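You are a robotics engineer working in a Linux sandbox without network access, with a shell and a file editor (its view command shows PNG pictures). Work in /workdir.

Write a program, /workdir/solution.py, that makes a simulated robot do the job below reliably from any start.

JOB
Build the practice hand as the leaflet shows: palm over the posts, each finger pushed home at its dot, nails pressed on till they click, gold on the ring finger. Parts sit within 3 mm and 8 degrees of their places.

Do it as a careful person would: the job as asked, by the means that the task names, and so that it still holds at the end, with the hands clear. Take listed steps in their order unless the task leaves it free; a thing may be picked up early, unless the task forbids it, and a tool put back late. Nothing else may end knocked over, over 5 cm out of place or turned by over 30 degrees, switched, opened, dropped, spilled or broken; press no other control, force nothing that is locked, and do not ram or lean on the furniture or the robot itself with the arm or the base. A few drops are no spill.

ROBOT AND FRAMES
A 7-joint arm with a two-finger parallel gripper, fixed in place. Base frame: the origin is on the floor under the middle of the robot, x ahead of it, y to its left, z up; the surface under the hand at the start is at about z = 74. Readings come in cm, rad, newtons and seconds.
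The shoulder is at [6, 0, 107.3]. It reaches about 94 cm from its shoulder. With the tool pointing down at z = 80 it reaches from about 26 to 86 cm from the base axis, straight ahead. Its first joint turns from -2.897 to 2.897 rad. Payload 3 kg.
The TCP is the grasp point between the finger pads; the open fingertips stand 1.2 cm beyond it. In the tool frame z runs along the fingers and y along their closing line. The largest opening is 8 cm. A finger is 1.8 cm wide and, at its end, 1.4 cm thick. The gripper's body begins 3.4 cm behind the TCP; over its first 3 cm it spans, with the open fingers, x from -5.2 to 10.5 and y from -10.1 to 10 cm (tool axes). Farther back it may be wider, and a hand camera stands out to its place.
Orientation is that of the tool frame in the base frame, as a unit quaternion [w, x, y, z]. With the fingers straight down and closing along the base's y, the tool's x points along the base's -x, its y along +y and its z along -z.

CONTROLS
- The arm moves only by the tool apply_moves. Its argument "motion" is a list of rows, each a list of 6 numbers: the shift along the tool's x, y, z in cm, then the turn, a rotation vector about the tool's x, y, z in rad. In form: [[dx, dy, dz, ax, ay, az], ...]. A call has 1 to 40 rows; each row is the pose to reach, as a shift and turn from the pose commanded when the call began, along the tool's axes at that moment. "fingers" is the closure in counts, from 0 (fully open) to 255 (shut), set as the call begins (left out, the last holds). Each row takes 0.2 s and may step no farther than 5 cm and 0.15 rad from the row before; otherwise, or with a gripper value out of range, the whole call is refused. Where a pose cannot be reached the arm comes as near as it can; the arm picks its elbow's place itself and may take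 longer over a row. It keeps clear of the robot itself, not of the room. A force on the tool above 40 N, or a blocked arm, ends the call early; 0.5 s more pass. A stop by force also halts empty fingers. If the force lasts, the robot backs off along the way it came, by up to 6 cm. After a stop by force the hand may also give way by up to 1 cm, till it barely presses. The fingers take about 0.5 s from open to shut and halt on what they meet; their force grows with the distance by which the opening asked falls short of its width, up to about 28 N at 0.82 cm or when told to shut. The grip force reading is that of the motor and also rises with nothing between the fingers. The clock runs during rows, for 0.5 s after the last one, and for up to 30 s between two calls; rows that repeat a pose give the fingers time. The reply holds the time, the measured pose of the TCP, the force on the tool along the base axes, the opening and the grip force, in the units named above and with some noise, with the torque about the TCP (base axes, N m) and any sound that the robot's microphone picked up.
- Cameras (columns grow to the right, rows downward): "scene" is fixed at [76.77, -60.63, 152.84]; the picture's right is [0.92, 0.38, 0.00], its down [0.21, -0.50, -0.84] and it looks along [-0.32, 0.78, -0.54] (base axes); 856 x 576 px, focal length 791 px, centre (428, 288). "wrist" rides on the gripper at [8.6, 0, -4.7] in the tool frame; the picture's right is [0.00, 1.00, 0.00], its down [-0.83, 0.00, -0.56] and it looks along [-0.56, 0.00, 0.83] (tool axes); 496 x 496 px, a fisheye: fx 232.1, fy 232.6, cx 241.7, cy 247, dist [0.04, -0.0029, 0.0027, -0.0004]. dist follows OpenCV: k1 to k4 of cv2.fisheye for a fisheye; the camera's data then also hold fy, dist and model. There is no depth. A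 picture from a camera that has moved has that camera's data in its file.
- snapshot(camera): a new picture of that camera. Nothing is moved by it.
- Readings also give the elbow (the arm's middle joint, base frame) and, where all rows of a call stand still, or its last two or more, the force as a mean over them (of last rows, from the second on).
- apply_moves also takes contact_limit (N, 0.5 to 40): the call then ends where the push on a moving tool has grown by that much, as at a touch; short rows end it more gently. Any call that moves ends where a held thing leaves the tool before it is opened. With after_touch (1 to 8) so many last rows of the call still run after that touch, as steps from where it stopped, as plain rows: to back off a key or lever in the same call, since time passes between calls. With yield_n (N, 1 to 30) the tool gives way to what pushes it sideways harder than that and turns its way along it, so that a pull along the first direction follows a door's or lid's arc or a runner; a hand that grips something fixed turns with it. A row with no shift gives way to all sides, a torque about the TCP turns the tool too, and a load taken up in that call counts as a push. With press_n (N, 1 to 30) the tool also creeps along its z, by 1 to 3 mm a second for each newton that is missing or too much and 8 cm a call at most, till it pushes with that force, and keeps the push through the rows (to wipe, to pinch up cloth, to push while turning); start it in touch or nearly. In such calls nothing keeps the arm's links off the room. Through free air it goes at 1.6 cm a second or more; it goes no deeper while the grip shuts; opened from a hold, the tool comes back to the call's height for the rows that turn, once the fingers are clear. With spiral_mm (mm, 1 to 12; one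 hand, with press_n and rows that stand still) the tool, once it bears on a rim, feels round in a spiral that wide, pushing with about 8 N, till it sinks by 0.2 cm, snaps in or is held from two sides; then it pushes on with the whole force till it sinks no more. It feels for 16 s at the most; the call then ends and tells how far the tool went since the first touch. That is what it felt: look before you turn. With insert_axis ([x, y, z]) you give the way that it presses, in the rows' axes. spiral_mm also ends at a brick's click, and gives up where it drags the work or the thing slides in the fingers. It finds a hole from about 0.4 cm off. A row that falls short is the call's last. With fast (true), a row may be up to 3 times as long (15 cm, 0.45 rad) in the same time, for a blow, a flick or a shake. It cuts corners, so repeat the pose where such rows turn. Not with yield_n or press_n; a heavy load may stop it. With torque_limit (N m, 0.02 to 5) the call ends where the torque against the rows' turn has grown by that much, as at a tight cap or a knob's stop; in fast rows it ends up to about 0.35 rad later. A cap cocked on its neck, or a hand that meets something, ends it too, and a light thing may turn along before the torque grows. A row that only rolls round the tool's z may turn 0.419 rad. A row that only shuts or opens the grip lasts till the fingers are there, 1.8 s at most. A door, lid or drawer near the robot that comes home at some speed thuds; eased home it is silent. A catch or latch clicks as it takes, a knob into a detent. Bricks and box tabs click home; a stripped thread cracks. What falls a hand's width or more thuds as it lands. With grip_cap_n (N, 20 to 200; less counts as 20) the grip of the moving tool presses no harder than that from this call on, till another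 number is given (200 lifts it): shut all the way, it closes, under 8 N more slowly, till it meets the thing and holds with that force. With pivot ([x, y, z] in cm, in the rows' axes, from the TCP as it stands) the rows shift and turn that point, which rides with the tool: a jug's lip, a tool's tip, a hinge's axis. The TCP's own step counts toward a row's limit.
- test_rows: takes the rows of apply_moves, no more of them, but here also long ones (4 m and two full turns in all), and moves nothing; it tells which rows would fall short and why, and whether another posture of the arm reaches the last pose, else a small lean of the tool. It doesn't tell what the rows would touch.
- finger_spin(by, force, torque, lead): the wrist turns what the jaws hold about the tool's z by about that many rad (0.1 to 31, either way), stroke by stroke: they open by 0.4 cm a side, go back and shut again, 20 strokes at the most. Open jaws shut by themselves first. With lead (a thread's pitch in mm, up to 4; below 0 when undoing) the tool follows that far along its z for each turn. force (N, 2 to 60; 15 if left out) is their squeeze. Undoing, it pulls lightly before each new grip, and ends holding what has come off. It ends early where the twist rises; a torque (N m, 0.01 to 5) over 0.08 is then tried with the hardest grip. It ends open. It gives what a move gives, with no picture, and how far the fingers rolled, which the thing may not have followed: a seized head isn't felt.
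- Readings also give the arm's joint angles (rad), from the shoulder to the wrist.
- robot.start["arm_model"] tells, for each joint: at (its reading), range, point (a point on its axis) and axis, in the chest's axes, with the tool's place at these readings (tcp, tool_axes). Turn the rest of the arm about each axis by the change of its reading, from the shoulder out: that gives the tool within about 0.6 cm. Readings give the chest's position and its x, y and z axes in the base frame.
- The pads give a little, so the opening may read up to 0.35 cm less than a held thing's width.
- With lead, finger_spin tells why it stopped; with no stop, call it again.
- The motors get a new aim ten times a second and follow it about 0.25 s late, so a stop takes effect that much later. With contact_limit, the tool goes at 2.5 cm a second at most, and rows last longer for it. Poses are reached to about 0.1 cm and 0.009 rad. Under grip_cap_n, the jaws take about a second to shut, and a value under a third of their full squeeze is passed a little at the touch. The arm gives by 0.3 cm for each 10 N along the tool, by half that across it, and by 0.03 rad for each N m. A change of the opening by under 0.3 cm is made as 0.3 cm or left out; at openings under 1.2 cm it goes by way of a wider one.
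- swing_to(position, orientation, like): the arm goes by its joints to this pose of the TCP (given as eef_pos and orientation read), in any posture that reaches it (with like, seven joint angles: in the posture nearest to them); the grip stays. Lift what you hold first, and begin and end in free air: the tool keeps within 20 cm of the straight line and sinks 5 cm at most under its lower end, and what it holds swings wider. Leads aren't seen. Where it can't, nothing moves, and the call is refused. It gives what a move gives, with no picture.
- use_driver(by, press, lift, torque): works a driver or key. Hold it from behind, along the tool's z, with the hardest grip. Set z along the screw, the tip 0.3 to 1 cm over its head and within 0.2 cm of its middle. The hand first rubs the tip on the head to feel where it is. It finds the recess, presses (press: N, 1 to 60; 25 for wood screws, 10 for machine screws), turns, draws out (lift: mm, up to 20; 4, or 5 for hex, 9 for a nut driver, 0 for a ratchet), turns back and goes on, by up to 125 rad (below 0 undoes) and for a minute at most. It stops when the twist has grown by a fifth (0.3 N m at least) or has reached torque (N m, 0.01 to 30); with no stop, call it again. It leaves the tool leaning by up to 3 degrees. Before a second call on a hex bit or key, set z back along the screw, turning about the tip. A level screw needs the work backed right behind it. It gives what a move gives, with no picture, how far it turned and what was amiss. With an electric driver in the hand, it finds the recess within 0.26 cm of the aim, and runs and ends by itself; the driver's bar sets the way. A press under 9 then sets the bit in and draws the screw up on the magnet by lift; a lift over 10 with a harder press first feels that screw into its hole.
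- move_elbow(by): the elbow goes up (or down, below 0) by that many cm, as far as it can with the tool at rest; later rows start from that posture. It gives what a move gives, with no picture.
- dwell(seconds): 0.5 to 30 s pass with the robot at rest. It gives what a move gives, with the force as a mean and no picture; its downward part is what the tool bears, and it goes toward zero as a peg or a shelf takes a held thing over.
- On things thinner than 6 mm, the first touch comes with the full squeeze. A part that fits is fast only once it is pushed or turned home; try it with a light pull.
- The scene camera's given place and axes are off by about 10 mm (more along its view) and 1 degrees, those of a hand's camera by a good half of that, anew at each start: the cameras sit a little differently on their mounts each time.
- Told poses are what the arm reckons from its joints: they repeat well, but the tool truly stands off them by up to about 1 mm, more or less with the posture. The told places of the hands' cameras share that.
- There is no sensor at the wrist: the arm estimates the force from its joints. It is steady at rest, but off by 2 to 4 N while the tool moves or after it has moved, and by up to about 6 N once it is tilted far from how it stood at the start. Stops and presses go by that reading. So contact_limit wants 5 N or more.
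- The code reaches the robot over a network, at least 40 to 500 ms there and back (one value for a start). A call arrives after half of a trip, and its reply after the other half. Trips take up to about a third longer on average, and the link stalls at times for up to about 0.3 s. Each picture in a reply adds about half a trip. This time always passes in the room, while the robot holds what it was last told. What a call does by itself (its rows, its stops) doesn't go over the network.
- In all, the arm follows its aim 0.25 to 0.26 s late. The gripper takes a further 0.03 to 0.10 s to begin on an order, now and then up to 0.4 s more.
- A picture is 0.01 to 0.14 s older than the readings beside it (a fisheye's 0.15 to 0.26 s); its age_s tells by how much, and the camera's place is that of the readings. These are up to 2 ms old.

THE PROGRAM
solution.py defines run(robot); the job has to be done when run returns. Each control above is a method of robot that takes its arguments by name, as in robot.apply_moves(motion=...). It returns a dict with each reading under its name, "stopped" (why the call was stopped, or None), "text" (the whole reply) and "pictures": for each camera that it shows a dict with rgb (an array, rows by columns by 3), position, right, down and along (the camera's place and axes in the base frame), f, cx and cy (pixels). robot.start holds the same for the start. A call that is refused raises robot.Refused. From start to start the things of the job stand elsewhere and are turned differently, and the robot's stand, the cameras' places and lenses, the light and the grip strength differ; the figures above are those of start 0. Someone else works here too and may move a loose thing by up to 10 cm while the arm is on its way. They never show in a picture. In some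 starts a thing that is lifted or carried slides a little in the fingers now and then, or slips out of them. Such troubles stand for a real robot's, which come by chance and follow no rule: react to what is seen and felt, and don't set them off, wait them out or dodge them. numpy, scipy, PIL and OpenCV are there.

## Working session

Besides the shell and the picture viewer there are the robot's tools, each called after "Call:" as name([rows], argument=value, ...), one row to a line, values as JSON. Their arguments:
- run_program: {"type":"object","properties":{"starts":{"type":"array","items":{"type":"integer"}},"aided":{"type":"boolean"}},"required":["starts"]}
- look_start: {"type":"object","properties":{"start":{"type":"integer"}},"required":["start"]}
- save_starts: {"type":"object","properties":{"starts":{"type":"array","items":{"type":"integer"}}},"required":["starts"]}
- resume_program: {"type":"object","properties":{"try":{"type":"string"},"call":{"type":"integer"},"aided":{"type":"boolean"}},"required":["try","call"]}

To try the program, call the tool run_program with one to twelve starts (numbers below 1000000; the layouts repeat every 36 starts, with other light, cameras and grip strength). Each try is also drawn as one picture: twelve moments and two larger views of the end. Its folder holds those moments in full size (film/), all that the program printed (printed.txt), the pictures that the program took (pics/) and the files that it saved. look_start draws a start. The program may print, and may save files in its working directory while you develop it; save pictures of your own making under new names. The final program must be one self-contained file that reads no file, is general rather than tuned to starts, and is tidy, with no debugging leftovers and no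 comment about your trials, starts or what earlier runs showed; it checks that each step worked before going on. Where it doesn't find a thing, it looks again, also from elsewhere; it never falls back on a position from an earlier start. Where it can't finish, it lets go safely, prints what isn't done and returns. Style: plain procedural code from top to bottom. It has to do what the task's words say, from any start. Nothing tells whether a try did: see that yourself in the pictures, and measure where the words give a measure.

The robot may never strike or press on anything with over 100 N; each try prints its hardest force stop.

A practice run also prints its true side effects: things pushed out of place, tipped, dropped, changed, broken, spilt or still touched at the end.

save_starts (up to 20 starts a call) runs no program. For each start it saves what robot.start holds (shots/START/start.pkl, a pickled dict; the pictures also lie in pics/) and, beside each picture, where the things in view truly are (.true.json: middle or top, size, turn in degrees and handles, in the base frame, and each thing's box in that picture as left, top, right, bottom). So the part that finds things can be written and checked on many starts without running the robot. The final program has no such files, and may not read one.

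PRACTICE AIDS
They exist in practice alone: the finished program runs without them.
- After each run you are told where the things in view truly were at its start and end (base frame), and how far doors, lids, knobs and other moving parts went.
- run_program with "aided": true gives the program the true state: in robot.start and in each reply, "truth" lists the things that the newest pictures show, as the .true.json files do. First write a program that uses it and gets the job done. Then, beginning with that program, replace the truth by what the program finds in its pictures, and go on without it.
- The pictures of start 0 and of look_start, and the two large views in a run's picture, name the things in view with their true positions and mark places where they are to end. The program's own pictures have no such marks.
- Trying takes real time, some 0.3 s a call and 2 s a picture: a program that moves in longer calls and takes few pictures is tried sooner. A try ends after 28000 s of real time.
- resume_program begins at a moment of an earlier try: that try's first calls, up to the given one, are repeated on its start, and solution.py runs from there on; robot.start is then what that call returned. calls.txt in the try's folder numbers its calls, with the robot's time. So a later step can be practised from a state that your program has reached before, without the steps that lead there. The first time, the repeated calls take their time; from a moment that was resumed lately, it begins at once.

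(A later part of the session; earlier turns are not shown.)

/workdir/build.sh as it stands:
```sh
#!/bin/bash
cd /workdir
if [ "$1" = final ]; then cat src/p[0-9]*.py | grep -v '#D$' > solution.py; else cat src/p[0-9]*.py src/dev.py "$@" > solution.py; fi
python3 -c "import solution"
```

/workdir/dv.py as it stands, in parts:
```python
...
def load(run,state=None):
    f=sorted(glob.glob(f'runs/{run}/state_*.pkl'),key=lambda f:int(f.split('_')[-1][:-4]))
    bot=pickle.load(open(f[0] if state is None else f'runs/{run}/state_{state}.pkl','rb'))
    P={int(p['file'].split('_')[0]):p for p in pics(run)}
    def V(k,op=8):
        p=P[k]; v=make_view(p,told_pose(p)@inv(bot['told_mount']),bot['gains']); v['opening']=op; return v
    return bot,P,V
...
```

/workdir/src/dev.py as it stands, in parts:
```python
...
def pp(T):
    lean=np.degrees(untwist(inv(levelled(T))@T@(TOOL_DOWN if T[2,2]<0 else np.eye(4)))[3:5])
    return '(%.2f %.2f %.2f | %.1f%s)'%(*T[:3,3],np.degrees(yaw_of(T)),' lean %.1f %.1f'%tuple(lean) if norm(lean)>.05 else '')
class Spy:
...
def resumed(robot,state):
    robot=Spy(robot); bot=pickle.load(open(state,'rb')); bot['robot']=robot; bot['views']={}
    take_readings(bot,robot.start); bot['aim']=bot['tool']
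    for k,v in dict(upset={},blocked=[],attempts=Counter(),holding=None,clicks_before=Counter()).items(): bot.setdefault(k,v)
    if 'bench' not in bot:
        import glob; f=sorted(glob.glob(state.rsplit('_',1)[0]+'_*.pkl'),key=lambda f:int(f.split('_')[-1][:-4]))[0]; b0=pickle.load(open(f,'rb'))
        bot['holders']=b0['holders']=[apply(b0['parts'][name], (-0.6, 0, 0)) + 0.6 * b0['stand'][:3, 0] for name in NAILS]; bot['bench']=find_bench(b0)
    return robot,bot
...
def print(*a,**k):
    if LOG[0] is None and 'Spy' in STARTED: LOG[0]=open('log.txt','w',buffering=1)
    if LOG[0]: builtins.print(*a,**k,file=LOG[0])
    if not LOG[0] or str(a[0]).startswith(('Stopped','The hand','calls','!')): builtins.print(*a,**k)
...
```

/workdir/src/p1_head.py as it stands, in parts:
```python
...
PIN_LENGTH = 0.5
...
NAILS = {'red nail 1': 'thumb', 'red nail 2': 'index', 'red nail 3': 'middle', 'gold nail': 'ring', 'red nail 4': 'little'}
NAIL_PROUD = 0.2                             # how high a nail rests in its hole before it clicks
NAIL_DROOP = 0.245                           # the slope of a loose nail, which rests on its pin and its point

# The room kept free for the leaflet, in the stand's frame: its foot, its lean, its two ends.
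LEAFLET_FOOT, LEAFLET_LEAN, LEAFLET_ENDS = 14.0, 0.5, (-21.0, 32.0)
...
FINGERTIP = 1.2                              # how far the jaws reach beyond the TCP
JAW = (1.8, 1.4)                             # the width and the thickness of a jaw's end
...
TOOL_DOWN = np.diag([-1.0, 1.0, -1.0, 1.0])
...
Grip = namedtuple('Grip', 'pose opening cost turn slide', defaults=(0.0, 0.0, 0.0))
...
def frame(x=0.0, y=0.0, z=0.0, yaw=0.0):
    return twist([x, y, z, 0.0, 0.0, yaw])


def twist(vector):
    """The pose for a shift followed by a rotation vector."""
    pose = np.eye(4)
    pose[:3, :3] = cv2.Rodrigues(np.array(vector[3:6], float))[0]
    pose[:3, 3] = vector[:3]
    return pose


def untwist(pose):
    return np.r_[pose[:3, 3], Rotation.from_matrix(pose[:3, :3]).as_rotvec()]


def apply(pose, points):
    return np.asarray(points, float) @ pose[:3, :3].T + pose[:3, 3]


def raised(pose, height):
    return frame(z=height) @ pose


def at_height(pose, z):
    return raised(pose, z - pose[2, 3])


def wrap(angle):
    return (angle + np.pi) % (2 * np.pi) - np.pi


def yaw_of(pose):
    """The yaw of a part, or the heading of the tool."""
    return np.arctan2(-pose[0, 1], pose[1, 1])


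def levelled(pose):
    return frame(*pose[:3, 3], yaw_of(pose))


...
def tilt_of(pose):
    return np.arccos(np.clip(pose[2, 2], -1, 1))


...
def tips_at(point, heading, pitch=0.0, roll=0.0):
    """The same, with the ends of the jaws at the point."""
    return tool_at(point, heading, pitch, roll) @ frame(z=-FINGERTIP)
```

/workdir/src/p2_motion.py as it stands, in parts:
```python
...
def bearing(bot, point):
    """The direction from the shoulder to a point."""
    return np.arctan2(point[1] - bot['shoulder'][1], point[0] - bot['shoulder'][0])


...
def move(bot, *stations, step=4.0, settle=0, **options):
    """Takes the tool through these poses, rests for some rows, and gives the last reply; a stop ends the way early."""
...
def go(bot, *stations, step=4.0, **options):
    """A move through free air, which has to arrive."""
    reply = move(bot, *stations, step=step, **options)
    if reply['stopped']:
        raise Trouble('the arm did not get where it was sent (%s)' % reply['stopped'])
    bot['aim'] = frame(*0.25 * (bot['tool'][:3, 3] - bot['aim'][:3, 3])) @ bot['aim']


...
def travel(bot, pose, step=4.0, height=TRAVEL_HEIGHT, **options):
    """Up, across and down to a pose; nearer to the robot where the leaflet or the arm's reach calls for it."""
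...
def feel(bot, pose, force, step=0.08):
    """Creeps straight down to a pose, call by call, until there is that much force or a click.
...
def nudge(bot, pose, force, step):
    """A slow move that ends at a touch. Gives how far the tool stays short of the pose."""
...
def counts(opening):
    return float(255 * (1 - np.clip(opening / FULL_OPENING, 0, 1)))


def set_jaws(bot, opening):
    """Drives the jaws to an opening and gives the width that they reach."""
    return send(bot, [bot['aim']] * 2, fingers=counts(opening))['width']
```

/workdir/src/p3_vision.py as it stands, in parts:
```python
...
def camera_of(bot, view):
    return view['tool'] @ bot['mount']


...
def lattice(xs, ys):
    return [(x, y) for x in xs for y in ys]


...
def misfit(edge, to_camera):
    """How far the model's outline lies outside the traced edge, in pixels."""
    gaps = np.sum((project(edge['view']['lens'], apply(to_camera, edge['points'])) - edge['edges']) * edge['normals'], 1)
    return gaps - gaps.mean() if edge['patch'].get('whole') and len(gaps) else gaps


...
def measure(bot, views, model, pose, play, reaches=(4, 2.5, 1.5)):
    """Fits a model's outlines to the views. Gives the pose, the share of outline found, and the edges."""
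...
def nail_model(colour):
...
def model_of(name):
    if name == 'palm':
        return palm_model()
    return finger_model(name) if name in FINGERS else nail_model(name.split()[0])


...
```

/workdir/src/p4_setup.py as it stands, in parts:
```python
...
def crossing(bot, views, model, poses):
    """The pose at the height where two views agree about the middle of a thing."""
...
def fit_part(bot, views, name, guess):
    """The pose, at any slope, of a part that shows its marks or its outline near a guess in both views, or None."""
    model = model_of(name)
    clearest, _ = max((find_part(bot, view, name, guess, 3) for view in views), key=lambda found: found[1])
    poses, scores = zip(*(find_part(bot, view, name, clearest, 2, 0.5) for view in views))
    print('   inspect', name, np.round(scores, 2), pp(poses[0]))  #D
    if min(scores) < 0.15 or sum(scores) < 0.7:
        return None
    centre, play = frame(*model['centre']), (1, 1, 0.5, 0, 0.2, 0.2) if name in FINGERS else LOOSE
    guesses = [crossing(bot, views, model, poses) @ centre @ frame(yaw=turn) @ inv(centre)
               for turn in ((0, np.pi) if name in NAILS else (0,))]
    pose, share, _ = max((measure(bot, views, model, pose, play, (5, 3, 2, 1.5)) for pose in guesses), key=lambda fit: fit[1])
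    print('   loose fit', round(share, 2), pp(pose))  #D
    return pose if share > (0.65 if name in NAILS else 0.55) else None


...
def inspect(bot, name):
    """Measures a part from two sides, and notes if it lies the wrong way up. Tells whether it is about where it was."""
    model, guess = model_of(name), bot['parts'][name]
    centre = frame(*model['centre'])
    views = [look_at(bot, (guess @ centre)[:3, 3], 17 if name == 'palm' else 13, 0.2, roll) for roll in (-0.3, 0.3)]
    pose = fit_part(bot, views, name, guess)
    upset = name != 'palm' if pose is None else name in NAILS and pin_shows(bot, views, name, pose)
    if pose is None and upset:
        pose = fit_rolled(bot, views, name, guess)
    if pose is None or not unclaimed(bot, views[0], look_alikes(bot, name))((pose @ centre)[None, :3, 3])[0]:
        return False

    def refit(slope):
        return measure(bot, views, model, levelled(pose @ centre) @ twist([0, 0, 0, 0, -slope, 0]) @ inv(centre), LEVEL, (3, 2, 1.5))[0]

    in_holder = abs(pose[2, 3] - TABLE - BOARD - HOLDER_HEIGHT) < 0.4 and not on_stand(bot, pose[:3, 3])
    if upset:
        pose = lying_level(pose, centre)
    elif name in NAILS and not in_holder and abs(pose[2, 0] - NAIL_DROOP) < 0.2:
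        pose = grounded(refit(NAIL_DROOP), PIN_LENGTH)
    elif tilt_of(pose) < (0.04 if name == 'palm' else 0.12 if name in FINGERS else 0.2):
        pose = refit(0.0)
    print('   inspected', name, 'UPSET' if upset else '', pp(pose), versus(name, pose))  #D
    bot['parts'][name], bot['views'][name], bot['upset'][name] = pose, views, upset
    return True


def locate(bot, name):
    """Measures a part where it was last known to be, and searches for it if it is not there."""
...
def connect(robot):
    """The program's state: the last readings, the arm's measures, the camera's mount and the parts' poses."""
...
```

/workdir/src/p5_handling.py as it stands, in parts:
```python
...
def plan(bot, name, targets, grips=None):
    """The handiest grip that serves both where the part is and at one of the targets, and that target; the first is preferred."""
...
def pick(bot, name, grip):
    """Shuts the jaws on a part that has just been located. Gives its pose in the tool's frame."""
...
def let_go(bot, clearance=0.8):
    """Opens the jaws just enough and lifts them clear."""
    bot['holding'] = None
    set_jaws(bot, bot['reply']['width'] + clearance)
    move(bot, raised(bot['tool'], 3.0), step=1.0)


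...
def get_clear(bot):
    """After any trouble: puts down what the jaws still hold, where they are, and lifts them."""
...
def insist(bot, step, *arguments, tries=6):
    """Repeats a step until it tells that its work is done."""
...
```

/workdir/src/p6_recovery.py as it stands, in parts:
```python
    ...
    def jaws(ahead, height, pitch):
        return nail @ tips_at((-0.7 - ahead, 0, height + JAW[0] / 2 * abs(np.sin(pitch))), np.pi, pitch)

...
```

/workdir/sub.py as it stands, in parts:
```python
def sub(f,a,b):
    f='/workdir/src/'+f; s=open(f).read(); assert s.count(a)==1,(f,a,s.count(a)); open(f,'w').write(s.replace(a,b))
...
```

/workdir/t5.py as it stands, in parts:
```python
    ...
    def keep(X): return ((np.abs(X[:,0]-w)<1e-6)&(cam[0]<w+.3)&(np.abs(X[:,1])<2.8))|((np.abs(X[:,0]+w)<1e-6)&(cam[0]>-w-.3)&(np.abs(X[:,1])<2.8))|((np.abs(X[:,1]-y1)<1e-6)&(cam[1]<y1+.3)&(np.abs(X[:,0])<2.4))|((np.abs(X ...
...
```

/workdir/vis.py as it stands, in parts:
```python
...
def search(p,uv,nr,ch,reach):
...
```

```bash
cd /workdir && cat > src/exp22.py <<'EOF'
def run(robot):
    robot=Spy(robot); bot=connect(robot)
    for s in (find_stand,calibrate,take_stock,mount_palm): insist(bot,s)
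    keep(bot,robot.n); print('! ready',robot.n)
    trial(robot,bot)
def trial(robot,bot):
    name='red nail 1'
    def true():
        r=robot.snapshot(camera='wrist'); p=bot['tool'][:3,3]
        ts=[t for t in r['truth'] if 'nail' in t['name'] and 'holder' not in t['name']]
        if not ts: return None
        t=min(ts,key=lambda t:norm(np.array(t['centre'])-p)); return t.get('tilt'),np.round(t['foot_top_z'],2).tolist()
    def gauge():
        set_jaws(bot,1.32); return bot['reply']['grasp_force']
    for k,(roll,drop) in enumerate([(.2,.5),(-.2,.5),(0,0),(.25,.5),(-.25,.5),(.12,.4),(-.12,.4),(.3,.6),(-.3,.6),(0,0)]):
      try:
        part=locate(bot,name)
        if bot['upset'][name] or tilt_of(part)>.45:
            print('! upset'); name='red nail %d'%(int(name[-1])+1); bot['bench']=bot['bench']@frame(0,4*np.sign(-bot['bench'][:2,1]@(bot['bench'][:2,3]-np.mean(bot['holders'],0)[:2])+1e-3)); continue
        grip=Grip(tips_at((-0.2,0,-0.17),np.pi*(abs(wrap(yaw_of(part)-bearing(bot,part[:3,3])))>1.9)),2.8)
        if tilt_of(part)<.1: 
            grip,_=plan(bot,name,[at_height(frame(*bot['bench'][:3,3],yaw_of(part)),75.1)]); held=pick(bot,name,grip)
        else:
            travel(bot,raised(part@grip.pose,2),fingers=counts(2.8)); nudge(bot,part@grip.pose,8,.4)
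            print('! lying',k,true())
            for side in (1,-1,1,-1):
                f=gauge(); print('!   gauge',f,bot['reply']['width'],true())
                if f>5: break
                end=bot['aim']; set_jaws(bot,1.75)
                low=at_height(levelled(end@frame(z=FINGERTIP)),part[2,3]-PIN_LENGTH+.04)@tips_at((0,0,0),0)
                go(bot,low,low@frame(0,side*.35),end@frame(0,side*.9),step=.08)
                print('!   side',side,true())
            w=set_jaws(bot,0); held=inv(grip.pose); print('!   shut',w,true())
        go(bot,raised(bot['aim'],2.5),step=.5)
        place=at_height(frame(*bot['bench'][:3,3],bearing(bot,bot['bench'][:3,3])),75.1+drop)@twist([0,0,0,roll,0,0])
        travel(bot,raised(place,1.5)@inv(held),step=2); nudge(bot,place@inv(held),6,.2)
        let_go(bot,1.0); bot['parts'][name]=at_height(levelled(place),75.1); print('! dropped with',roll,drop)
      except Trouble as t: print('! trouble',t); get_clear(bot)
EOF
./build.sh src/exp22.py
```

```text
(no output)
```

Call:
run_program(starts=[0], aided=true)

```text
start 0: the program ran to its end; ended at 407 s after 239 calls; force stops 0; side effects: none; picture: runs/046_start0/film.png
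truly, at the start (base frame, cm): practice stand middle [35.7, 43.9, 76.2], turned -52.0 degrees; practice palm middle [51.4, 21.8, 75.9], turned 162.0 degrees; practice ring finger middle [11.5, 71.2, 75.4], turned -40.0 degrees; practice thumb middle [14.8, 68.1, 75.4], turned -47.0 degrees; practice middle finger middle [17.9, 65.3, 75.4], turned -43.0 degrees; practice little finger middle [20.9, 62.5, 75.4], turned -38.0 degrees; practice index finger middle [24.3, 59.4, 75.4], turned -45.0 degrees; practice nail middle [56.8, 10.0, 76.0], turned -32.0 degrees; practice nail middle [58.7, 13.1, 76.0], turned -32.0 degrees; practice nail middle [60.6, 16.1, 76.0], turned -32.0 degrees; practice nail middle [62.5, 19.2, 76.0], turned -32.0 degrees; practice nail middle [64.5, 22.2, 76.0], turned -32.0 degrees; palm board middle [54.8, 20.4, 75.0], turned -32.0 degrees; finger board middle [17.9, 65.3, 74.3], turned -43.0 degrees
truly, at the end (base frame, cm): practice stand middle [35.7, 43.9, 76.2], turned -52.0 degrees; practice palm middle [38.5, 45.9, 76.7], turned -52.0 degrees; practice ring finger middle [11.5, 71.2, 75.4], turned -40.0 degrees; practice thumb middle [14.8, 68.1, 75.4], turned -47.0 degrees; practice middle finger middle [17.9, 65.3, 75.4], turned -43.0 degrees; practice little finger middle [20.9, 62.5, 75.4], turned -38.0 degrees; practice index finger middle [24.3, 59.4, 75.4], turned -45.0 degrees; practice nail middle [52.1, 16.6, 75.0], turned 120.0 degrees; practice nail middle [54.8, 20.4, 74.9], turned -67.0 degrees; practice nail middle [60.5, 16.0, 76.0], turned -33.0 degrees; practice nail middle [62.4, 19.1, 76.0], turned -32.0 degrees; practice nail middle [64.3, 22.1, 76.0], turned -32.0 degrees; palm board middle [54.7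, 20.2, 75.0], turned -32.0 degrees
! ready 54
! dropped with 0.2 0.5
! lying 1 (27, [74.0, 75.9])
!   gauge 1.1 1.37 (26, [74.0, 75.9])
!   side 1 (20, [74.0, 75.9])
!   gauge 0.0 1.37 (29, [74.0, 75.9])
!   side -1 (27, [74.0, 75.9])
!   gauge 0.0 1.37 (32, [74.1, 75.9])
!   side 1 (25, [74.0, 75.9])
!   gauge 0.1 1.3 (155, [74.3, 75.9])
!   side -1 (174, [74.4, 75.6])
!   shut 1.26 (174, [74.4, 75.6])
! dropped with -0.2 0.5
! upset
! dropped with 0.25 0.5
! lying 4 (27, [74.0, 75.9])
!   gauge 1.5 1.33 (27, [74.0, 75.9])
!   side 1 (22, [74.0, 75.9])
!   gauge 8.5 1.26 (26, [74.0, 75.9])
!   shut 1.15 (27, [74.0, 75.9])
! dropped with -0.25 0.5
! lying 5 (14, [74.1, 75.8])
!   gauge 9.1 1.3 (14, [74.1, 75.8])
!   shut 1.22 (14, [74.1, 75.8])
! dropped with 0.12 0.4
! lying 6 (15, [74.1, 75.8])
!   gauge 28.2 1.22 (14, [74.1, 75.8])
!   shut 1.22 (14, [74.1, 75.8])
! dropped with -0.12 0.4
! lying 7 (14, [74.2, 75.7])
!   gauge 9.4 1.3 (14, [74.2, 75.7])
!   shut 1.22 (14, [74.2, 75.7])
! dropped with 0.3 0.6
! lying 8 (27, [74.0, 75.9])
!   gauge 0.1 1.37 (28, [74.0, 75.9])
!   side 1 (25, [74.0, 75.9])
!   gauge 0.1 1.37 (29, [74.0, 75.9])
!   side -1 (28, [74.0, 75.9])
!   gauge 0.1 1.37 (28, [74.0, 75.9])
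!   side 1 (25, [74.0, 75.9])
!   gauge 0.1 1.37 (28, [74.0, 75.9])
!   side -1 (27, [74.0, 75.9])
!   shut 1.19 (23, [74.1, 76.0])
! dropped with -0.3 0.6
! lying 9 (14, [74.2, 75.7])
!   gauge 9.7 1.3 (14, [74.1, 75.7])
!   shut 1.22 (14, [74.2, 75.7])
! dropped with 0 0
```

```bash
cd /workdir && grep -n "loose fit\|inspected\|lying\|upset" runs/046_start0/log.txt | tail -42; ls runs/046_start0/pics | wc -l; grep snapshot runs/046_start0/calls.txt | awk '{printf "%s ",$1}'
```

```text
28:   loose fit 0.97 (51.15 16.94 74.58 | -108.3 lean 0.6 0.2)
29:   inspected palm  (51.13 16.95 74.59 | -108.4) err (-0.05 0.04 -0.01 | -0.4)
40:   loose fit 0.97 (41.44 49.89 75.30 | 37.7 lean -0.3 0.1)
41:   inspected palm  (41.43 49.89 75.30 | 37.7) err (0.02 0.14 0.00 | -0.3)
45:   loose fit 0.99 (57.11 10.58 76.01 | 58.3 lean 1.6 0.8)
47:   inspected red nail 1  (57.11 10.58 76.02 | 58.5) err (0.06 0.04 0.02 | 0.5)
53:   loose fit 1.0 (52.96 16.87 75.02 | 17.4 lean 23.0 -10.6)
55:   inspected red nail 1  (52.95 16.80 75.10 | 11.9 lean 1.4 -14.0) err (-0.05 -0.08 0.60 | -6.1 lean 1.4 -14.0)
56:! lying 1 (27, [74.0, 75.9])
68:   loose fit 1.0 (52.84 16.96 74.96 | 29.9 lean 1.0 -6.0)
70:   inspected red nail 1 UPSET (52.83 16.95 74.90 | 29.7) err (-1.23 -0.04 0.00 | 179.7)
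71:! upset
73:   loose fit 0.99 (59.07 13.50 76.00 | 57.6 lean 2.9 1.4)
75:   inspected red nail 2  (59.07 13.50 76.02 | 57.9) err (0.02 -0.04 0.02 | 0.9)
81:   loose fit 0.99 (54.79 19.97 75.04 | 20.0 lean 23.3 -11.0)
83:   inspected red nail 2  (54.77 19.98 75.10 | 15.6 lean 1.1 -14.0) err (-0.01 -0.04 0.60 | -5.4 lean 1.1 -14.0)
84:! lying 4 (27, [74.0, 75.9])
91:   loose fit 0.99 (54.60 20.35 75.17 | 22.7 lean 1.7 -17.4)
93:   inspected red nail 2  (54.62 20.35 75.10 | 21.6 lean 0.3 -14.0) err (-0.88 0.05 -0.40 | 1.6 lean 0.3 -14.0)
94:! lying 5 (14, [74.1, 75.8])
99:   loose fit 0.99 (54.86 20.37 75.17 | 23.4 lean 4.5 -16.7)
101:   inspected red nail 2  (54.87 20.37 75.10 | 21.7 lean 0.4 -14.0) err (-0.77 -0.07 -0.40 | -0.3 lean 0.4 -14.0)
102:! lying 6 (15, [74.1, 75.8])
107:   loose fit 1.0 (54.96 20.39 75.17 | 23.5 lean -1.1 -16.9)
109:   inspected red nail 2  (54.97 20.40 75.10 | 23.7 lean -0.0 -14.0) err (-0.62 0.01 -0.40 | 0.7 lean -0.0 -14.0)
110:! lying 7 (14, [74.2, 75.7])
115:   loose fit 0.99 (54.87 20.09 75.07 | 26.9 lean 23.8 -10.9)
117:   inspected red nail 2  (54.85 20.10 75.10 | 22.9 lean 1.0 -14.0) err (0.02 0.02 0.60 | -4.1 lean 1.0 -14.0)
118:! lying 8 (27, [74.0, 75.9])
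130:   loose fit 1.0 (54.21 20.08 75.21 | 18.1 lean -1.3 -17.9)
132:   inspected red nail 2  (54.23 20.08 75.10 | 18.2 lean -0.0 -14.0) err (-0.04 0.00 0.40 | -0.8 lean -0.0 -14.0)
133:! lying 9 (14, [74.2, 75.7])
166
2 4 6 8 10 12 14 16 18 20 22 24 26 28 30 32 34 36 38 43 52 54 56 58 60 70 72 75 77 80 82 85 87 90 92 95 97 104 106 108 110 112 122 124 127 129 132 134 136 143 145 148 150 152 159 161 164 166 168 175 177 180 182 184 191 193 196 198 201 203 206 208 211 213 216 218 225 227 230 232 234 
```

```bash
cd /workdir && cat > /tmp/e.py <<'EOF'
from sub import *
sub('p4_setup.py',"""    guesses = [crossing(bot, views, model, poses) @ centre @ frame(yaw=turn) @ inv(centre)
               for turn in ((0, np.pi) if name in NAILS else (0,))]
""","""    guesses = [crossing(bot, views, model, poses) @ centre @ frame(yaw=turn) @ twist([0, 0, 0, roll, 0, 0]) @ inv(centre)
               for roll, turn in (lattice((0, -NAIL_ROLL, NAIL_ROLL), (0, np.pi)) if name in NAILS else [(0, 0)])]
""")
sub('p4_setup.py',"""    elif name in NAILS and not in_holder and abs(pose[2, 0] - NAIL_DROOP) < 0.2:""",
"""    elif name in NAILS and not in_holder and abs(pose[2, 0] - NAIL_DROOP) < 0.2 and abs(pose[2, 1]) < NAIL_ROLL / 2:""")
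sub('p1_head.py',"""NAIL_DROOP = 0.245                           # the slope of a loose nail, which rests on its pin and its point
""","""NAIL_DROOP = 0.245                           # the slope of a loose nail, which rests on its pin and its point
NAIL_ROLL = 0.4                              # ... and its roll, if it rests on its pin and one edge instead
""")
EOF
PYTHONPATH=. python3 /tmp/e.py
cat > src/exp23.py <<'EOF'
def roll_upright(bot, name):
    """Rolls a nail that rests on one edge back onto its pin, like a log under the shut jaws."""
    nail = bot['parts'][name]
    shell = apply(nail, model_of(name)['patches'][0]['points'])
    ridge = shell[np.argmax(shell[:, 2])]
    over = tips_at(ridge, bearing(bot, ridge)) @ frame(0, JAW[1] / 2)
    travel(bot, raised(over, 1.5), fingers=255)
    go(bot, raised(over, 0.4), step=0.4)
    feel(bot, raised(over, -0.3), 3)
    print('!   on ridge',(bot['tool']-over)[:3,3].round(2),bot['reply']['force'],bot['true']())
    move(bot, frame(*1.1 * nail[2, 1] * nail[:2, 1]) @ bot['aim'], step=0.05, settle=2)
    print('!   rolled',(bot['tool']-over)[:3,3].round(2),bot['reply']['force'],bot['true']())
    go(bot, raised(bot['aim'], 0.5), step=0.1)
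    go(bot, raised(bot['aim'], 2.0), step=1.0)
def run(robot):
    robot,bot=resumed(robot,'/workdir/runs/046_start0/state_54.pkl')
    name='red nail 1'
    def true():
        r=robot.snapshot(camera='wrist'); p=bot['tool'][:3,3]
        ts=[t for t in r['truth'] if 'nail' in t['name'] and 'holder' not in t['name']]
        if not ts: return None
        t=min(ts,key=lambda t:norm(np.array(t['centre'])-p)); return t.get('tilt')
    bot['true']=true
    roll=.3; n=0
    for k in range(17):
      try:
        part=locate(bot,name)
        print('! sees',pp(part),true())
        if bot['upset'][name] or tilt_of(part)>.6:
            print('! upset'); name='red nail %d'%(int(name[-1])+1); bot['bench']=bot['bench']@frame(0,4*np.sign(-bot['bench'][:2,1]@(bot['bench'][:2,3]-np.mean(bot['holders'],0)[:2])+1e-3)); continue
        if abs(part[2,1])>.2:
            roll_upright(bot,name); continue
        grip=Grip(tips_at((-0.2,0,-0.17),0),2.8)
        held=pick(bot,name,grip)
        go(bot,raised(bot['aim'],2.5),step=.5); roll=-roll; n+=1
        place=at_height(frame(*bot['bench'][:3,3],bearing(bot,bot['bench'][:3,3])+(n//2)*.5),75.7)@twist([0,0,0,roll,0,0])
        travel(bot,raised(place,1.5)@inv(held),step=2); nudge(bot,place@inv(held),6,.2)
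        let_go(bot,1.0); bot['parts'][name]=at_height(levelled(place),75.1); print('! dropped with',roll)
      except Trouble as t: print('! trouble',t); get_clear(bot)
EOF
./build.sh src/exp23.py
```

```text
(no output)
```

Call:
resume_program(try="046_start0", call=54, aided=true)

```text
start 0: the program ran to its end; ended at 557 s after 298 calls; force stops 0; side effects: none; picture: runs/047_start0/film.png
truly, at the start (base frame, cm): practice stand middle [35.7, 43.9, 76.2], turned -52.0 degrees; practice palm middle [51.4, 21.8, 75.9], turned 162.0 degrees; practice ring finger middle [11.5, 71.2, 75.4], turned -40.0 degrees; practice thumb middle [14.8, 68.1, 75.4], turned -47.0 degrees; practice middle finger middle [17.9, 65.3, 75.4], turned -43.0 degrees; practice little finger middle [20.9, 62.5, 75.4], turned -38.0 degrees; practice index finger middle [24.3, 59.4, 75.4], turned -45.0 degrees; practice nail middle [56.8, 10.0, 76.0], turned -32.0 degrees; practice nail middle [58.7, 13.1, 76.0], turned -32.0 degrees; practice nail middle [60.6, 16.1, 76.0], turned -32.0 degrees; practice nail middle [62.5, 19.2, 76.0], turned -32.0 degrees; practice nail middle [64.5, 22.2, 76.0], turned -32.0 degrees; palm board middle [54.8, 20.4, 75.0], turned -32.0 degrees; finger board middle [17.9, 65.3, 74.3], turned -43.0 degrees
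truly, at the end (base frame, cm): practice stand middle [35.7, 43.9, 76.2], turned -52.0 degrees; practice palm middle [38.5, 45.9, 76.7], turned -52.0 degrees; practice ring finger middle [11.5, 71.2, 75.4], turned -40.0 degrees; practice thumb middle [14.8, 68.1, 75.4], turned -47.0 degrees; practice middle finger middle [17.9, 65.3, 75.4], turned -43.0 degrees; practice little finger middle [20.9, 62.5, 75.4], turned -38.0 degrees; practice nail middle [53.9, 15.9, 74.9], turned 12.0 degrees; practice nail middle [58.6, 12.6, 76.0], turned -32.0 degrees; practice nail middle [60.5, 15.6, 76.0], turned -32.0 degrees; practice nail middle [62.4, 18.7, 76.0], turned -32.0 degrees; practice nail middle [64.3, 21.7, 76.0], turned -32.0 degrees; palm board middle [54.7, 19.9, 75.0], turned -32.0 degrees
! sees (57.11 10.59 76.03 | 58.5) 0
! dropped with -0.3
! sees (52.65 17.36 75.13 | 8.9 lean -16.7 -13.8) 0
!   on ridge [ 0.03  0.   -0.13] [-0.3, 0.5, 3.5] 20
!   rolled [ 0.14 -0.29 -0.16] [0.0, 0.9, 3.2] 8
! sees (52.65 17.18 75.10 | 8.6 lean 0.3 -14.0) 0
! dropped with 0.3
! sees (52.88 16.77 75.20 | 52.7 lean -24.1 -17.7) 0
!   on ridge [ 0.   -0.01 -0.21] [0.8, 0.4, 2.8] 18
!   rolled [ 0.35 -0.18 -0.21] [1.1, 1.9, 3.7] 13
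! sees (53.00 16.65 75.10 | 56.7 lean 0.2 -14.0) 0
! dropped with -0.3
! sees (52.67 16.72 75.10 | 46.6 lean -0.7 -14.0) 0
! dropped with 0.3
! sees (53.60 16.41 75.07 | 80.2 lean 18.0 -14.0) 0
!   on ridge [ 0.01  0.09 -0.09] [-1.1, 1.8, 5.4] 21
!   rolled [-0.29  0.07 -0.11] [1.0, 2.4, 5.7] 6
! sees (53.41 16.29 75.10 | 77.6 lean 0.4 -14.0) 0
! dropped with -0.3
! sees (52.85 16.51 75.26 | 67.3 lean -28.7 -18.1) 0
!   on ridge [-0.02  0.03 -0.27] [1.7, -0.5, -0.2] 21
!   rolled [ 0.39 -0.16 -0.28] [0.7, 1.5, -0.4] 19
! sees (52.83 16.45 75.21 | 68.0 lean -25.7 -17.2) 0
!   on ridge [-0.03  0.01 -0.2 ] [-0.2, 0.5, 3.1] 18
!   rolled [ 0.39 -0.08 -0.19] [0.4, 2.2, 3.3] 16
! sees (53.18 16.35 75.11 | 72.4 lean 24.5 -12.9) 0
!   on ridge [ 0.    0.06 -0.13] [-0.3, 0.8, 5.3] 25
!   rolled [-0.34  0.11 -0.14] [0.2, 1.2, 3.9] 10
! sees (52.93 16.33 75.17 | 65.3 lean -17.7 -16.7) 0
!   on ridge [ 0.01  0.08 -0.18] [0.2, 2.2, 6.0] 12
!   rolled [ 0.28 -0.06 -0.18] [0.5, 2.1, 3.0] 17
! sees (53.12 16.20 75.07 | 70.4 lean 24.3 -11.3) 0
!   on ridge [ 0.01  0.07 -0.11] [0.6, 0.4, 5.9] 27
!   rolled [-0.34  0.18 -0.14] [1.7, 2.8, 5.6] 8
! sees (52.90 16.18 75.17 | 65.0 lean -16.4 -17.1) 0
!   on ridge [-0.04  0.03 -0.16] [0.6, 1.8, 3.1] 12
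!   rolled [ 0.31 -0.11 -0.17] [0.7, 2.0, 3.0] 22
! sees (53.09 16.08 75.08 | 71.2 lean 24.1 -12.5) 0
!   on ridge [-0.02  0.07 -0.14] [0.1, 1.7, 5.6] 24
!   rolled [-0.31  0.13 -0.13] [1.6, 1.5, 3.3] 6
! sees (52.87 16.01 75.10 | 67.3 lean 0.5 -14.0) 0
! dropped with 0.3
! sees (53.95 16.61 75.15 | 105.1 lean 24.0 -13.5) 0
!   on ridge [-0.04  0.03 -0.14] [-0.9, 1.1, 3.1] 27
!   rolled [-0.41 -0.04 -0.19] [-0.5, 1.4, 4.0] 7
```

```bash
cd /workdir && ls runs/047_start0/pics | head -8; ls runs/047_start0/pics | wc -l; grep "loose fit\|sees\|on ridge" runs/047_start0/log.txt | cut -c1-100 | head -60; grep snapshot runs/047_start0/calls.txt | awk '{printf "%s ",$1}'; grep inspected runs/047_start0/log.txt | cut -c1-140
```

```text
070_wrist.json
070_wrist.png
073_wrist.json
073_wrist.png
075_wrist.json
075_wrist.png
076_wrist.json
076_wrist.png
160
   loose fit 0.99 (57.11 10.59 76.02 | 58.3 lean 2.0 0.8)
! sees (57.11 10.59 76.03 | 58.5) 0
   loose fit 0.96 (52.65 17.36 75.13 | 8.9 lean -16.7 -13.8)
! sees (52.65 17.36 75.13 | 8.9 lean -16.7 -13.8) 0
!   on ridge [ 0.03  0.   -0.13] [-0.3, 0.5, 3.5] 20
   loose fit 0.99 (52.64 17.18 75.19 | 9.9 lean 4.2 -16.2)
! sees (52.65 17.18 75.10 | 8.6 lean 0.3 -14.0) 0
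   loose fit 1.0 (52.88 16.77 75.20 | 52.7 lean -24.1 -17.7)
! sees (52.88 16.77 75.20 | 52.7 lean -24.1 -17.7) 0
!   on ridge [ 0.   -0.01 -0.21] [0.8, 0.4, 2.8] 18
   loose fit 1.0 (52.99 16.66 75.11 | 57.5 lean 2.6 -14.8)
! sees (53.00 16.65 75.10 | 56.7 lean 0.2 -14.0) 0
   loose fit 0.96 (52.65 16.70 75.23 | 43.6 lean -9.7 -19.2)
! sees (52.67 16.72 75.10 | 46.6 lean -0.7 -14.0) 0
   loose fit 1.0 (53.60 16.41 75.07 | 80.2 lean 18.0 -14.0)
! sees (53.60 16.41 75.07 | 80.2 lean 18.0 -14.0) 0
!   on ridge [ 0.01  0.09 -0.09] [-1.1, 1.8, 5.4] 21
   loose fit 0.98 (53.40 16.30 75.11 | 79.2 lean 5.8 -13.6)
! sees (53.41 16.29 75.10 | 77.6 lean 0.4 -14.0) 0
   loose fit 0.96 (52.85 16.51 75.26 | 67.3 lean -28.7 -18.1)
! sees (52.85 16.51 75.26 | 67.3 lean -28.7 -18.1) 0
!   on ridge [-0.02  0.03 -0.27] [1.7, -0.5, -0.2] 21
   loose fit 0.99 (52.83 16.45 75.21 | 68.0 lean -25.7 -17.2)
! sees (52.83 16.45 75.21 | 68.0 lean -25.7 -17.2) 0
!   on ridge [-0.03  0.01 -0.2 ] [-0.2, 0.5, 3.1] 18
   loose fit 1.0 (53.18 16.35 75.11 | 72.4 lean 24.5 -12.9)
! sees (53.18 16.35 75.11 | 72.4 lean 24.5 -12.9) 0
!   on ridge [ 0.    0.06 -0.13] [-0.3, 0.8, 5.3] 25
   loose fit 0.99 (52.93 16.33 75.17 | 65.3 lean -17.7 -16.7)
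! sees (52.93 16.33 75.17 | 65.3 lean -17.7 -16.7) 0
!   on ridge [ 0.01  0.08 -0.18] [0.2, 2.2, 6.0] 12
   loose fit 1.0 (53.12 16.20 75.07 | 70.4 lean 24.3 -11.3)
! sees (53.12 16.20 75.07 | 70.4 lean 24.3 -11.3) 0
!   on ridge [ 0.01  0.07 -0.11] [0.6, 0.4, 5.9] 27
   loose fit 0.96 (52.90 16.18 75.17 | 65.0 lean -16.4 -17.1)
! sees (52.90 16.18 75.17 | 65.0 lean -16.4 -17.1) 0
!   on ridge [-0.04  0.03 -0.16] [0.6, 1.8, 3.1] 12
   loose fit 1.0 (53.09 16.08 75.08 | 71.2 lean 24.1 -12.5)
! sees (53.09 16.08 75.08 | 71.2 lean 24.1 -12.5) 0
!   on ridge [-0.02  0.07 -0.14] [0.1, 1.7, 5.6] 24
   loose fit 0.96 (52.86 16.01 75.15 | 69.2 lean 7.0 -14.7)
! sees (52.87 16.01 75.10 | 67.3 lean 0.5 -14.0) 0
   loose fit 0.93 (53.95 16.61 75.15 | 105.1 lean 24.0 -13.5)
! sees (53.95 16.61 75.15 | 105.1 lean 24.0 -13.5) 0
!   on ridge [-0.04  0.03 -0.14] [-0.9, 1.1, 3.1] 27
2 4 6 8 10 12 14 16 18 20 22 24 26 28 30 32 34 36 38 43 52 54 56 58 59 61 71 73 74 83 85 89 91 92 94 104 106 107 117 119 123 125 126 128 138 140 141 143 153 155 156 166 168 172 174 175 177 187 189 190 200 202 206 208 209 219 221 225 227 228 238 240 244 246 247 257 259 263 265 266 276 278 282 284 285 295 297 301 303 304 314 316 320 322 323 325 335 337 338 348 350    inspected red nail 1  (57.11 10.59 76.03 | 58.5) err (0.06 0.05 0.03 | 0.5)
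   inspected red nail 1  (52.65 17.36 75.13 | 8.9 lean -16.7 -13.8) err (-0.04 0.09 0.63 | 0.9 lean -16.7 -13.8)
   inspected red nail 1  (52.65 17.18 75.10 | 8.6 lean 0.3 -14.0) err (-0.05 -0.01 0.50 | -0.4 lean 0.3 -14.0)
   inspected red nail 1  (52.88 16.77 75.20 | 52.7 lean -24.1 -17.7) err (-0.70 0.06 -0.30 | 4.7 lean -24.1 -17.7)
   inspected red nail 1  (53.00 16.65 75.10 | 56.7 lean 0.2 -14.0) err (-0.71 -0.09 -0.40 | 8.7 lean 0.2 -14.0)
   inspected red nail 1  (52.67 16.72 75.10 | 46.6 lean -0.7 -14.0) err (-0.04 0.02 0.40 | -0.4 lean -0.7 -14.0)
   inspected red nail 1  (53.60 16.41 75.07 | 80.2 lean 18.0 -14.0) err (0.04 -0.08 0.57 | 1.2 lean 18.0 -14.0)
   inspected red nail 1  (53.41 16.29 75.10 | 77.6 lean 0.4 -14.0) err (-0.14 0.20 0.40 | 0.6 lean 0.4 -14.0)
   inspected red nail 1  (52.85 16.51 75.26 | 67.3 lean -28.7 -18.1) err (-0.88 0.40 -0.24 | -9.7 lean -28.7 -18.1)
   inspected red nail 1  (52.83 16.45 75.21 | 68.0 lean -25.7 -17.2) err (-0.04 0.05 0.71 | -4.0 lean -25.7 -17.2)
   inspected red nail 1  (53.18 16.35 75.11 | 72.4 lean 24.5 -12.9) err (0.01 -0.08 0.61 | 1.4 lean 24.5 -12.9)
   inspected red nail 1  (52.93 16.33 75.17 | 65.3 lean -17.7 -16.7) err (-0.03 -0.04 0.47 | -4.7 lean -17.7 -16.7)
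   inspected red nail 1  (53.12 16.20 75.07 | 70.4 lean 24.3 -11.3) err (-0.05 -0.03 0.57 | 0.4 lean 24.3 -11.3)
   inspected red nail 1  (52.90 16.18 75.17 | 65.0 lean -16.4 -17.1) err (0.01 0.02 0.47 | -4.0 lean -16.4 -17.1)
   inspected red nail 1  (53.09 16.08 75.08 | 71.2 lean 24.1 -12.5) err (-0.42 0.46 0.38 | -5.8 lean 24.1 -12.5)
   inspected red nail 1  (52.87 16.01 75.10 | 67.3 lean 0.5 -14.0) err (-0.03 -0.05 0.50 | 0.3 lean 0.5 -14.0)
   inspected red nail 1  (53.95 16.61 75.15 | 105.1 lean 24.0 -13.5) err (0.02 -0.00 0.65 | 1.1 lean 24.0 -13.5)
```

```bash
cd /workdir && cat > t33.py <<'EOF'
from dv import *
import re,shutil,solution as S
def cases(run):
    if not glob.glob(f'runs/{run}/state_*.pkl'): shutil.copy('runs/046_start0/state_54.pkl',f'runs/{run}/state_54.pkl')
    bot,P,V=load(run)
    ks=sorted(P); lean=lambda k: untwist(inv(levelled(V(k)['tool']))@V(k)['tool']@TOOL_DOWN)[3]
    L={k:lean(k) for k in ks}
    pairs=[(a,b) for a,b in zip(ks,ks[1:]) if L[a]<-.2 and L[b]>.2]
    fits=[l for l in open(f'runs/{run}/log.txt') if 'inspected red' in l]
    return bot,V,list(zip(pairs[-len(fits):],fits))
for run in ('046_start0','047_start0'):
    bot,V,cs=cases(run)
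    for (a,b),l in cs:
        if 'UPSET' in l: continue
        x,y,z,yaw=map(float,re.search(r'\((\S+) (\S+) (\S+) \| ([-\d.]+)',l).groups())
        if z>75.6: continue
        views=[V(a),V(b)]; m=nail_model('red'); c=frame(*m['centre']); out=[]
        for roll in (-.42,-.28,-.14,0,.14,.28,.42):
            g=frame(x,y,75.1-.3*roll**2,np.radians(yaw))@twist([0,0,0,roll,0,0])@twist([0,0,0,0,-NAIL_DROOP+.25*roll**2,0])
            p,s,e=measure(bot,views,m,g,(1,1,.03,0,0,.2),(4,3,2,1.5))
            r=np.concatenate([misfit(k,inv(camera_of(bot,k['view']))@p) for k in e]); n=sum(k['sought'] for k in e)
            out.append('%.2f/%.2f'%(s,np.exp(-(r/.5)**2).sum()/n))
        print(a,' '.join(out),l[24:].strip()[19:90])
EOF
python3 t33.py
```

```text
89 0.62/0.44 0.66/0.46 0.78/0.51 0.69/0.48 0.74/0.48 0.94/0.55 1.00/0.77 | 11.9 lean 1.4 -14.0) err (-0.05 -0.08 0.60 | -6.1 lean 1.4 -14.0)
149 0.61/0.33 0.60/0.28 0.69/0.43 0.73/0.47 0.75/0.45 0.97/0.49 1.00/0.75 | 15.6 lean 1.1 -14.0) err (-0.01 -0.04 0.60 | -5.4 lean 1.1 -14.0)
172 0.82/0.40 0.87/0.41 0.97/0.57 0.96/0.65 0.97/0.62 0.88/0.48 0.82/0.46 | 21.6 lean 0.3 -14.0) err (-0.88 0.05 -0.40 | 1.6 lean 0.3 -14.0)
190 0.78/0.40 0.80/0.40 0.96/0.56 0.97/0.66 0.97/0.70 0.88/0.54 0.69/0.51 | 21.7 lean 0.4 -14.0) err (-0.77 -0.07 -0.40 | -0.3 lean 0.4 -14.0)
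207 0.78/0.45 0.89/0.50 0.99/0.64 0.98/0.71 0.94/0.68 0.84/0.55 0.83/0.54 | 23.7 lean -0.0 -14.0) err (-0.62 0.01 -0.40 | 0.7 lean -0.0 -14.0)
225 0.61/0.34 0.65/0.37 0.75/0.42 0.75/0.47 0.78/0.47 0.87/0.49 0.98/0.75 | 22.9 lean 1.0 -14.0) err (0.02 0.02 0.60 | -4.1 lean 1.0 -14.0)
261 0.83/0.42 0.87/0.45 0.96/0.60 0.97/0.62 0.92/0.54 0.83/0.41 0.82/0.42 | 18.2 lean -0.0 -14.0) err (-0.04 0.00 0.40 | -0.8 lean -0.0 -14.0)
91 0.94/0.58 0.96/0.75 0.91/0.59 0.81/0.55 0.73/0.44 0.67/0.32 0.58/0.37 | 8.9 lean -16.7 -13.8) err (-0.04 0.09 0.63 | 0.9 lean -16.7 -13.8)
111 0.84/0.44 0.87/0.46 0.97/0.64 0.99/0.72 0.99/0.70 0.94/0.50 0.73/0.47 | 8.6 lean 0.3 -14.0) err (-0.05 -0.01 0.50 | -0.4 lean 0.3 -14.0)
129 0.89/0.61 0.92/0.59 0.84/0.59 0.82/0.56 0.78/0.40 0.70/0.40 0.70/0.44 | 52.7 lean -24.1 -17.7) err (-0.70 0.06 -0.30 | 4.7 lean -24.1 -17.7)
150 0.84/0.45 0.90/0.64 0.96/0.67 0.99/0.69 1.00/0.65 0.87/0.55 0.71/0.54 | 56.7 lean 0.2 -14.0) err (-0.71 -0.09 -0.40 | 8.7 lean 0.2 -14.0)
167 0.72/0.41 0.90/0.52 0.92/0.57 0.91/0.63 0.87/0.57 0.84/0.47 0.80/0.45 | 46.6 lean -0.7 -14.0) err (-0.04 0.02 0.40 | -0.4 lean -0.7 -14.0)
184 0.76/0.47 0.81/0.51 0.81/0.49 0.82/0.45 0.97/0.55 0.99/0.78 0.99/0.63 | 80.2 lean 18.0 -14.0) err (0.04 -0.08 0.57 | 1.2 lean 18.0 -14.0)
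205 0.94/0.63 0.93/0.71 0.96/0.60 0.96/0.64 0.98/0.64 0.89/0.57 0.75/0.54 | 77.6 lean 0.4 -14.0) err (-0.14 0.20 0.40 | 0.6 lean 0.4 -14.0)
221 0.82/0.53 0.77/0.48 0.80/0.49 0.80/0.51 0.76/0.44 0.68/0.34 0.66/0.35 | 67.3 lean -28.7 -18.1) err (-0.88 0.40 -0.24 | -9.7 lean -28.7 -18.1)
242 0.92/0.67 0.91/0.56 0.83/0.58 0.82/0.59 0.81/0.47 0.73/0.43 0.69/0.40 | 68.0 lean -25.7 -17.2) err (-0.04 0.05 0.71 | -4.0 lean -25.7 -17.2)
262 0.72/0.42 0.76/0.49 0.75/0.47 0.75/0.44 0.79/0.48 0.88/0.54 1.00/0.77 | 72.4 lean 24.5 -12.9) err (0.01 -0.08 0.61 | 1.4 lean 24.5 -12.9)
282 0.91/0.51 0.91/0.69 0.96/0.61 0.92/0.64 0.96/0.60 0.88/0.48 0.73/0.48 | 65.3 lean -17.7 -16.7) err (-0.03 -0.04 0.47 | -4.7 lean -17.7 -16.7)
302 0.71/0.42 0.77/0.51 0.75/0.50 0.74/0.48 0.78/0.51 0.90/0.55 1.00/0.85 | 70.4 lean 24.3 -11.3) err (-0.05 -0.03 0.57 | 0.4 lean 24.3 -11.3)
322 0.91/0.46 0.90/0.65 0.92/0.58 0.95/0.58 0.96/0.61 0.87/0.55 0.74/0.52 | 65.0 lean -16.4 -17.1) err (0.01 0.02 0.47 | -4.0 lean -16.4 -17.1)
342 0.72/0.37 0.74/0.47 0.74/0.46 0.73/0.45 0.77/0.45 0.97/0.52 1.00/0.81 | 71.2 lean 24.1 -12.5) err (-0.42 0.46 0.38 | -5.8 lean 24.1 -12.5)
362 0.88/0.51 0.89/0.68 0.91/0.63 0.96/0.59 0.97/0.66 0.96/0.55 0.71/0.52 | 67.3 lean 0.5 -14.0) err (-0.03 -0.05 0.50 | 0.3 lean 0.5 -14.0)
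378 0.62/0.34 0.56/0.31 0.58/0.26 0.51/0.34 0.64/0.38 0.88/0.52 0.93/0.66 | 105.1 lean 24.0 -13.5) err (0.02 -0.00 0.65 | 1.1 lean 24.0 -13.5)
```

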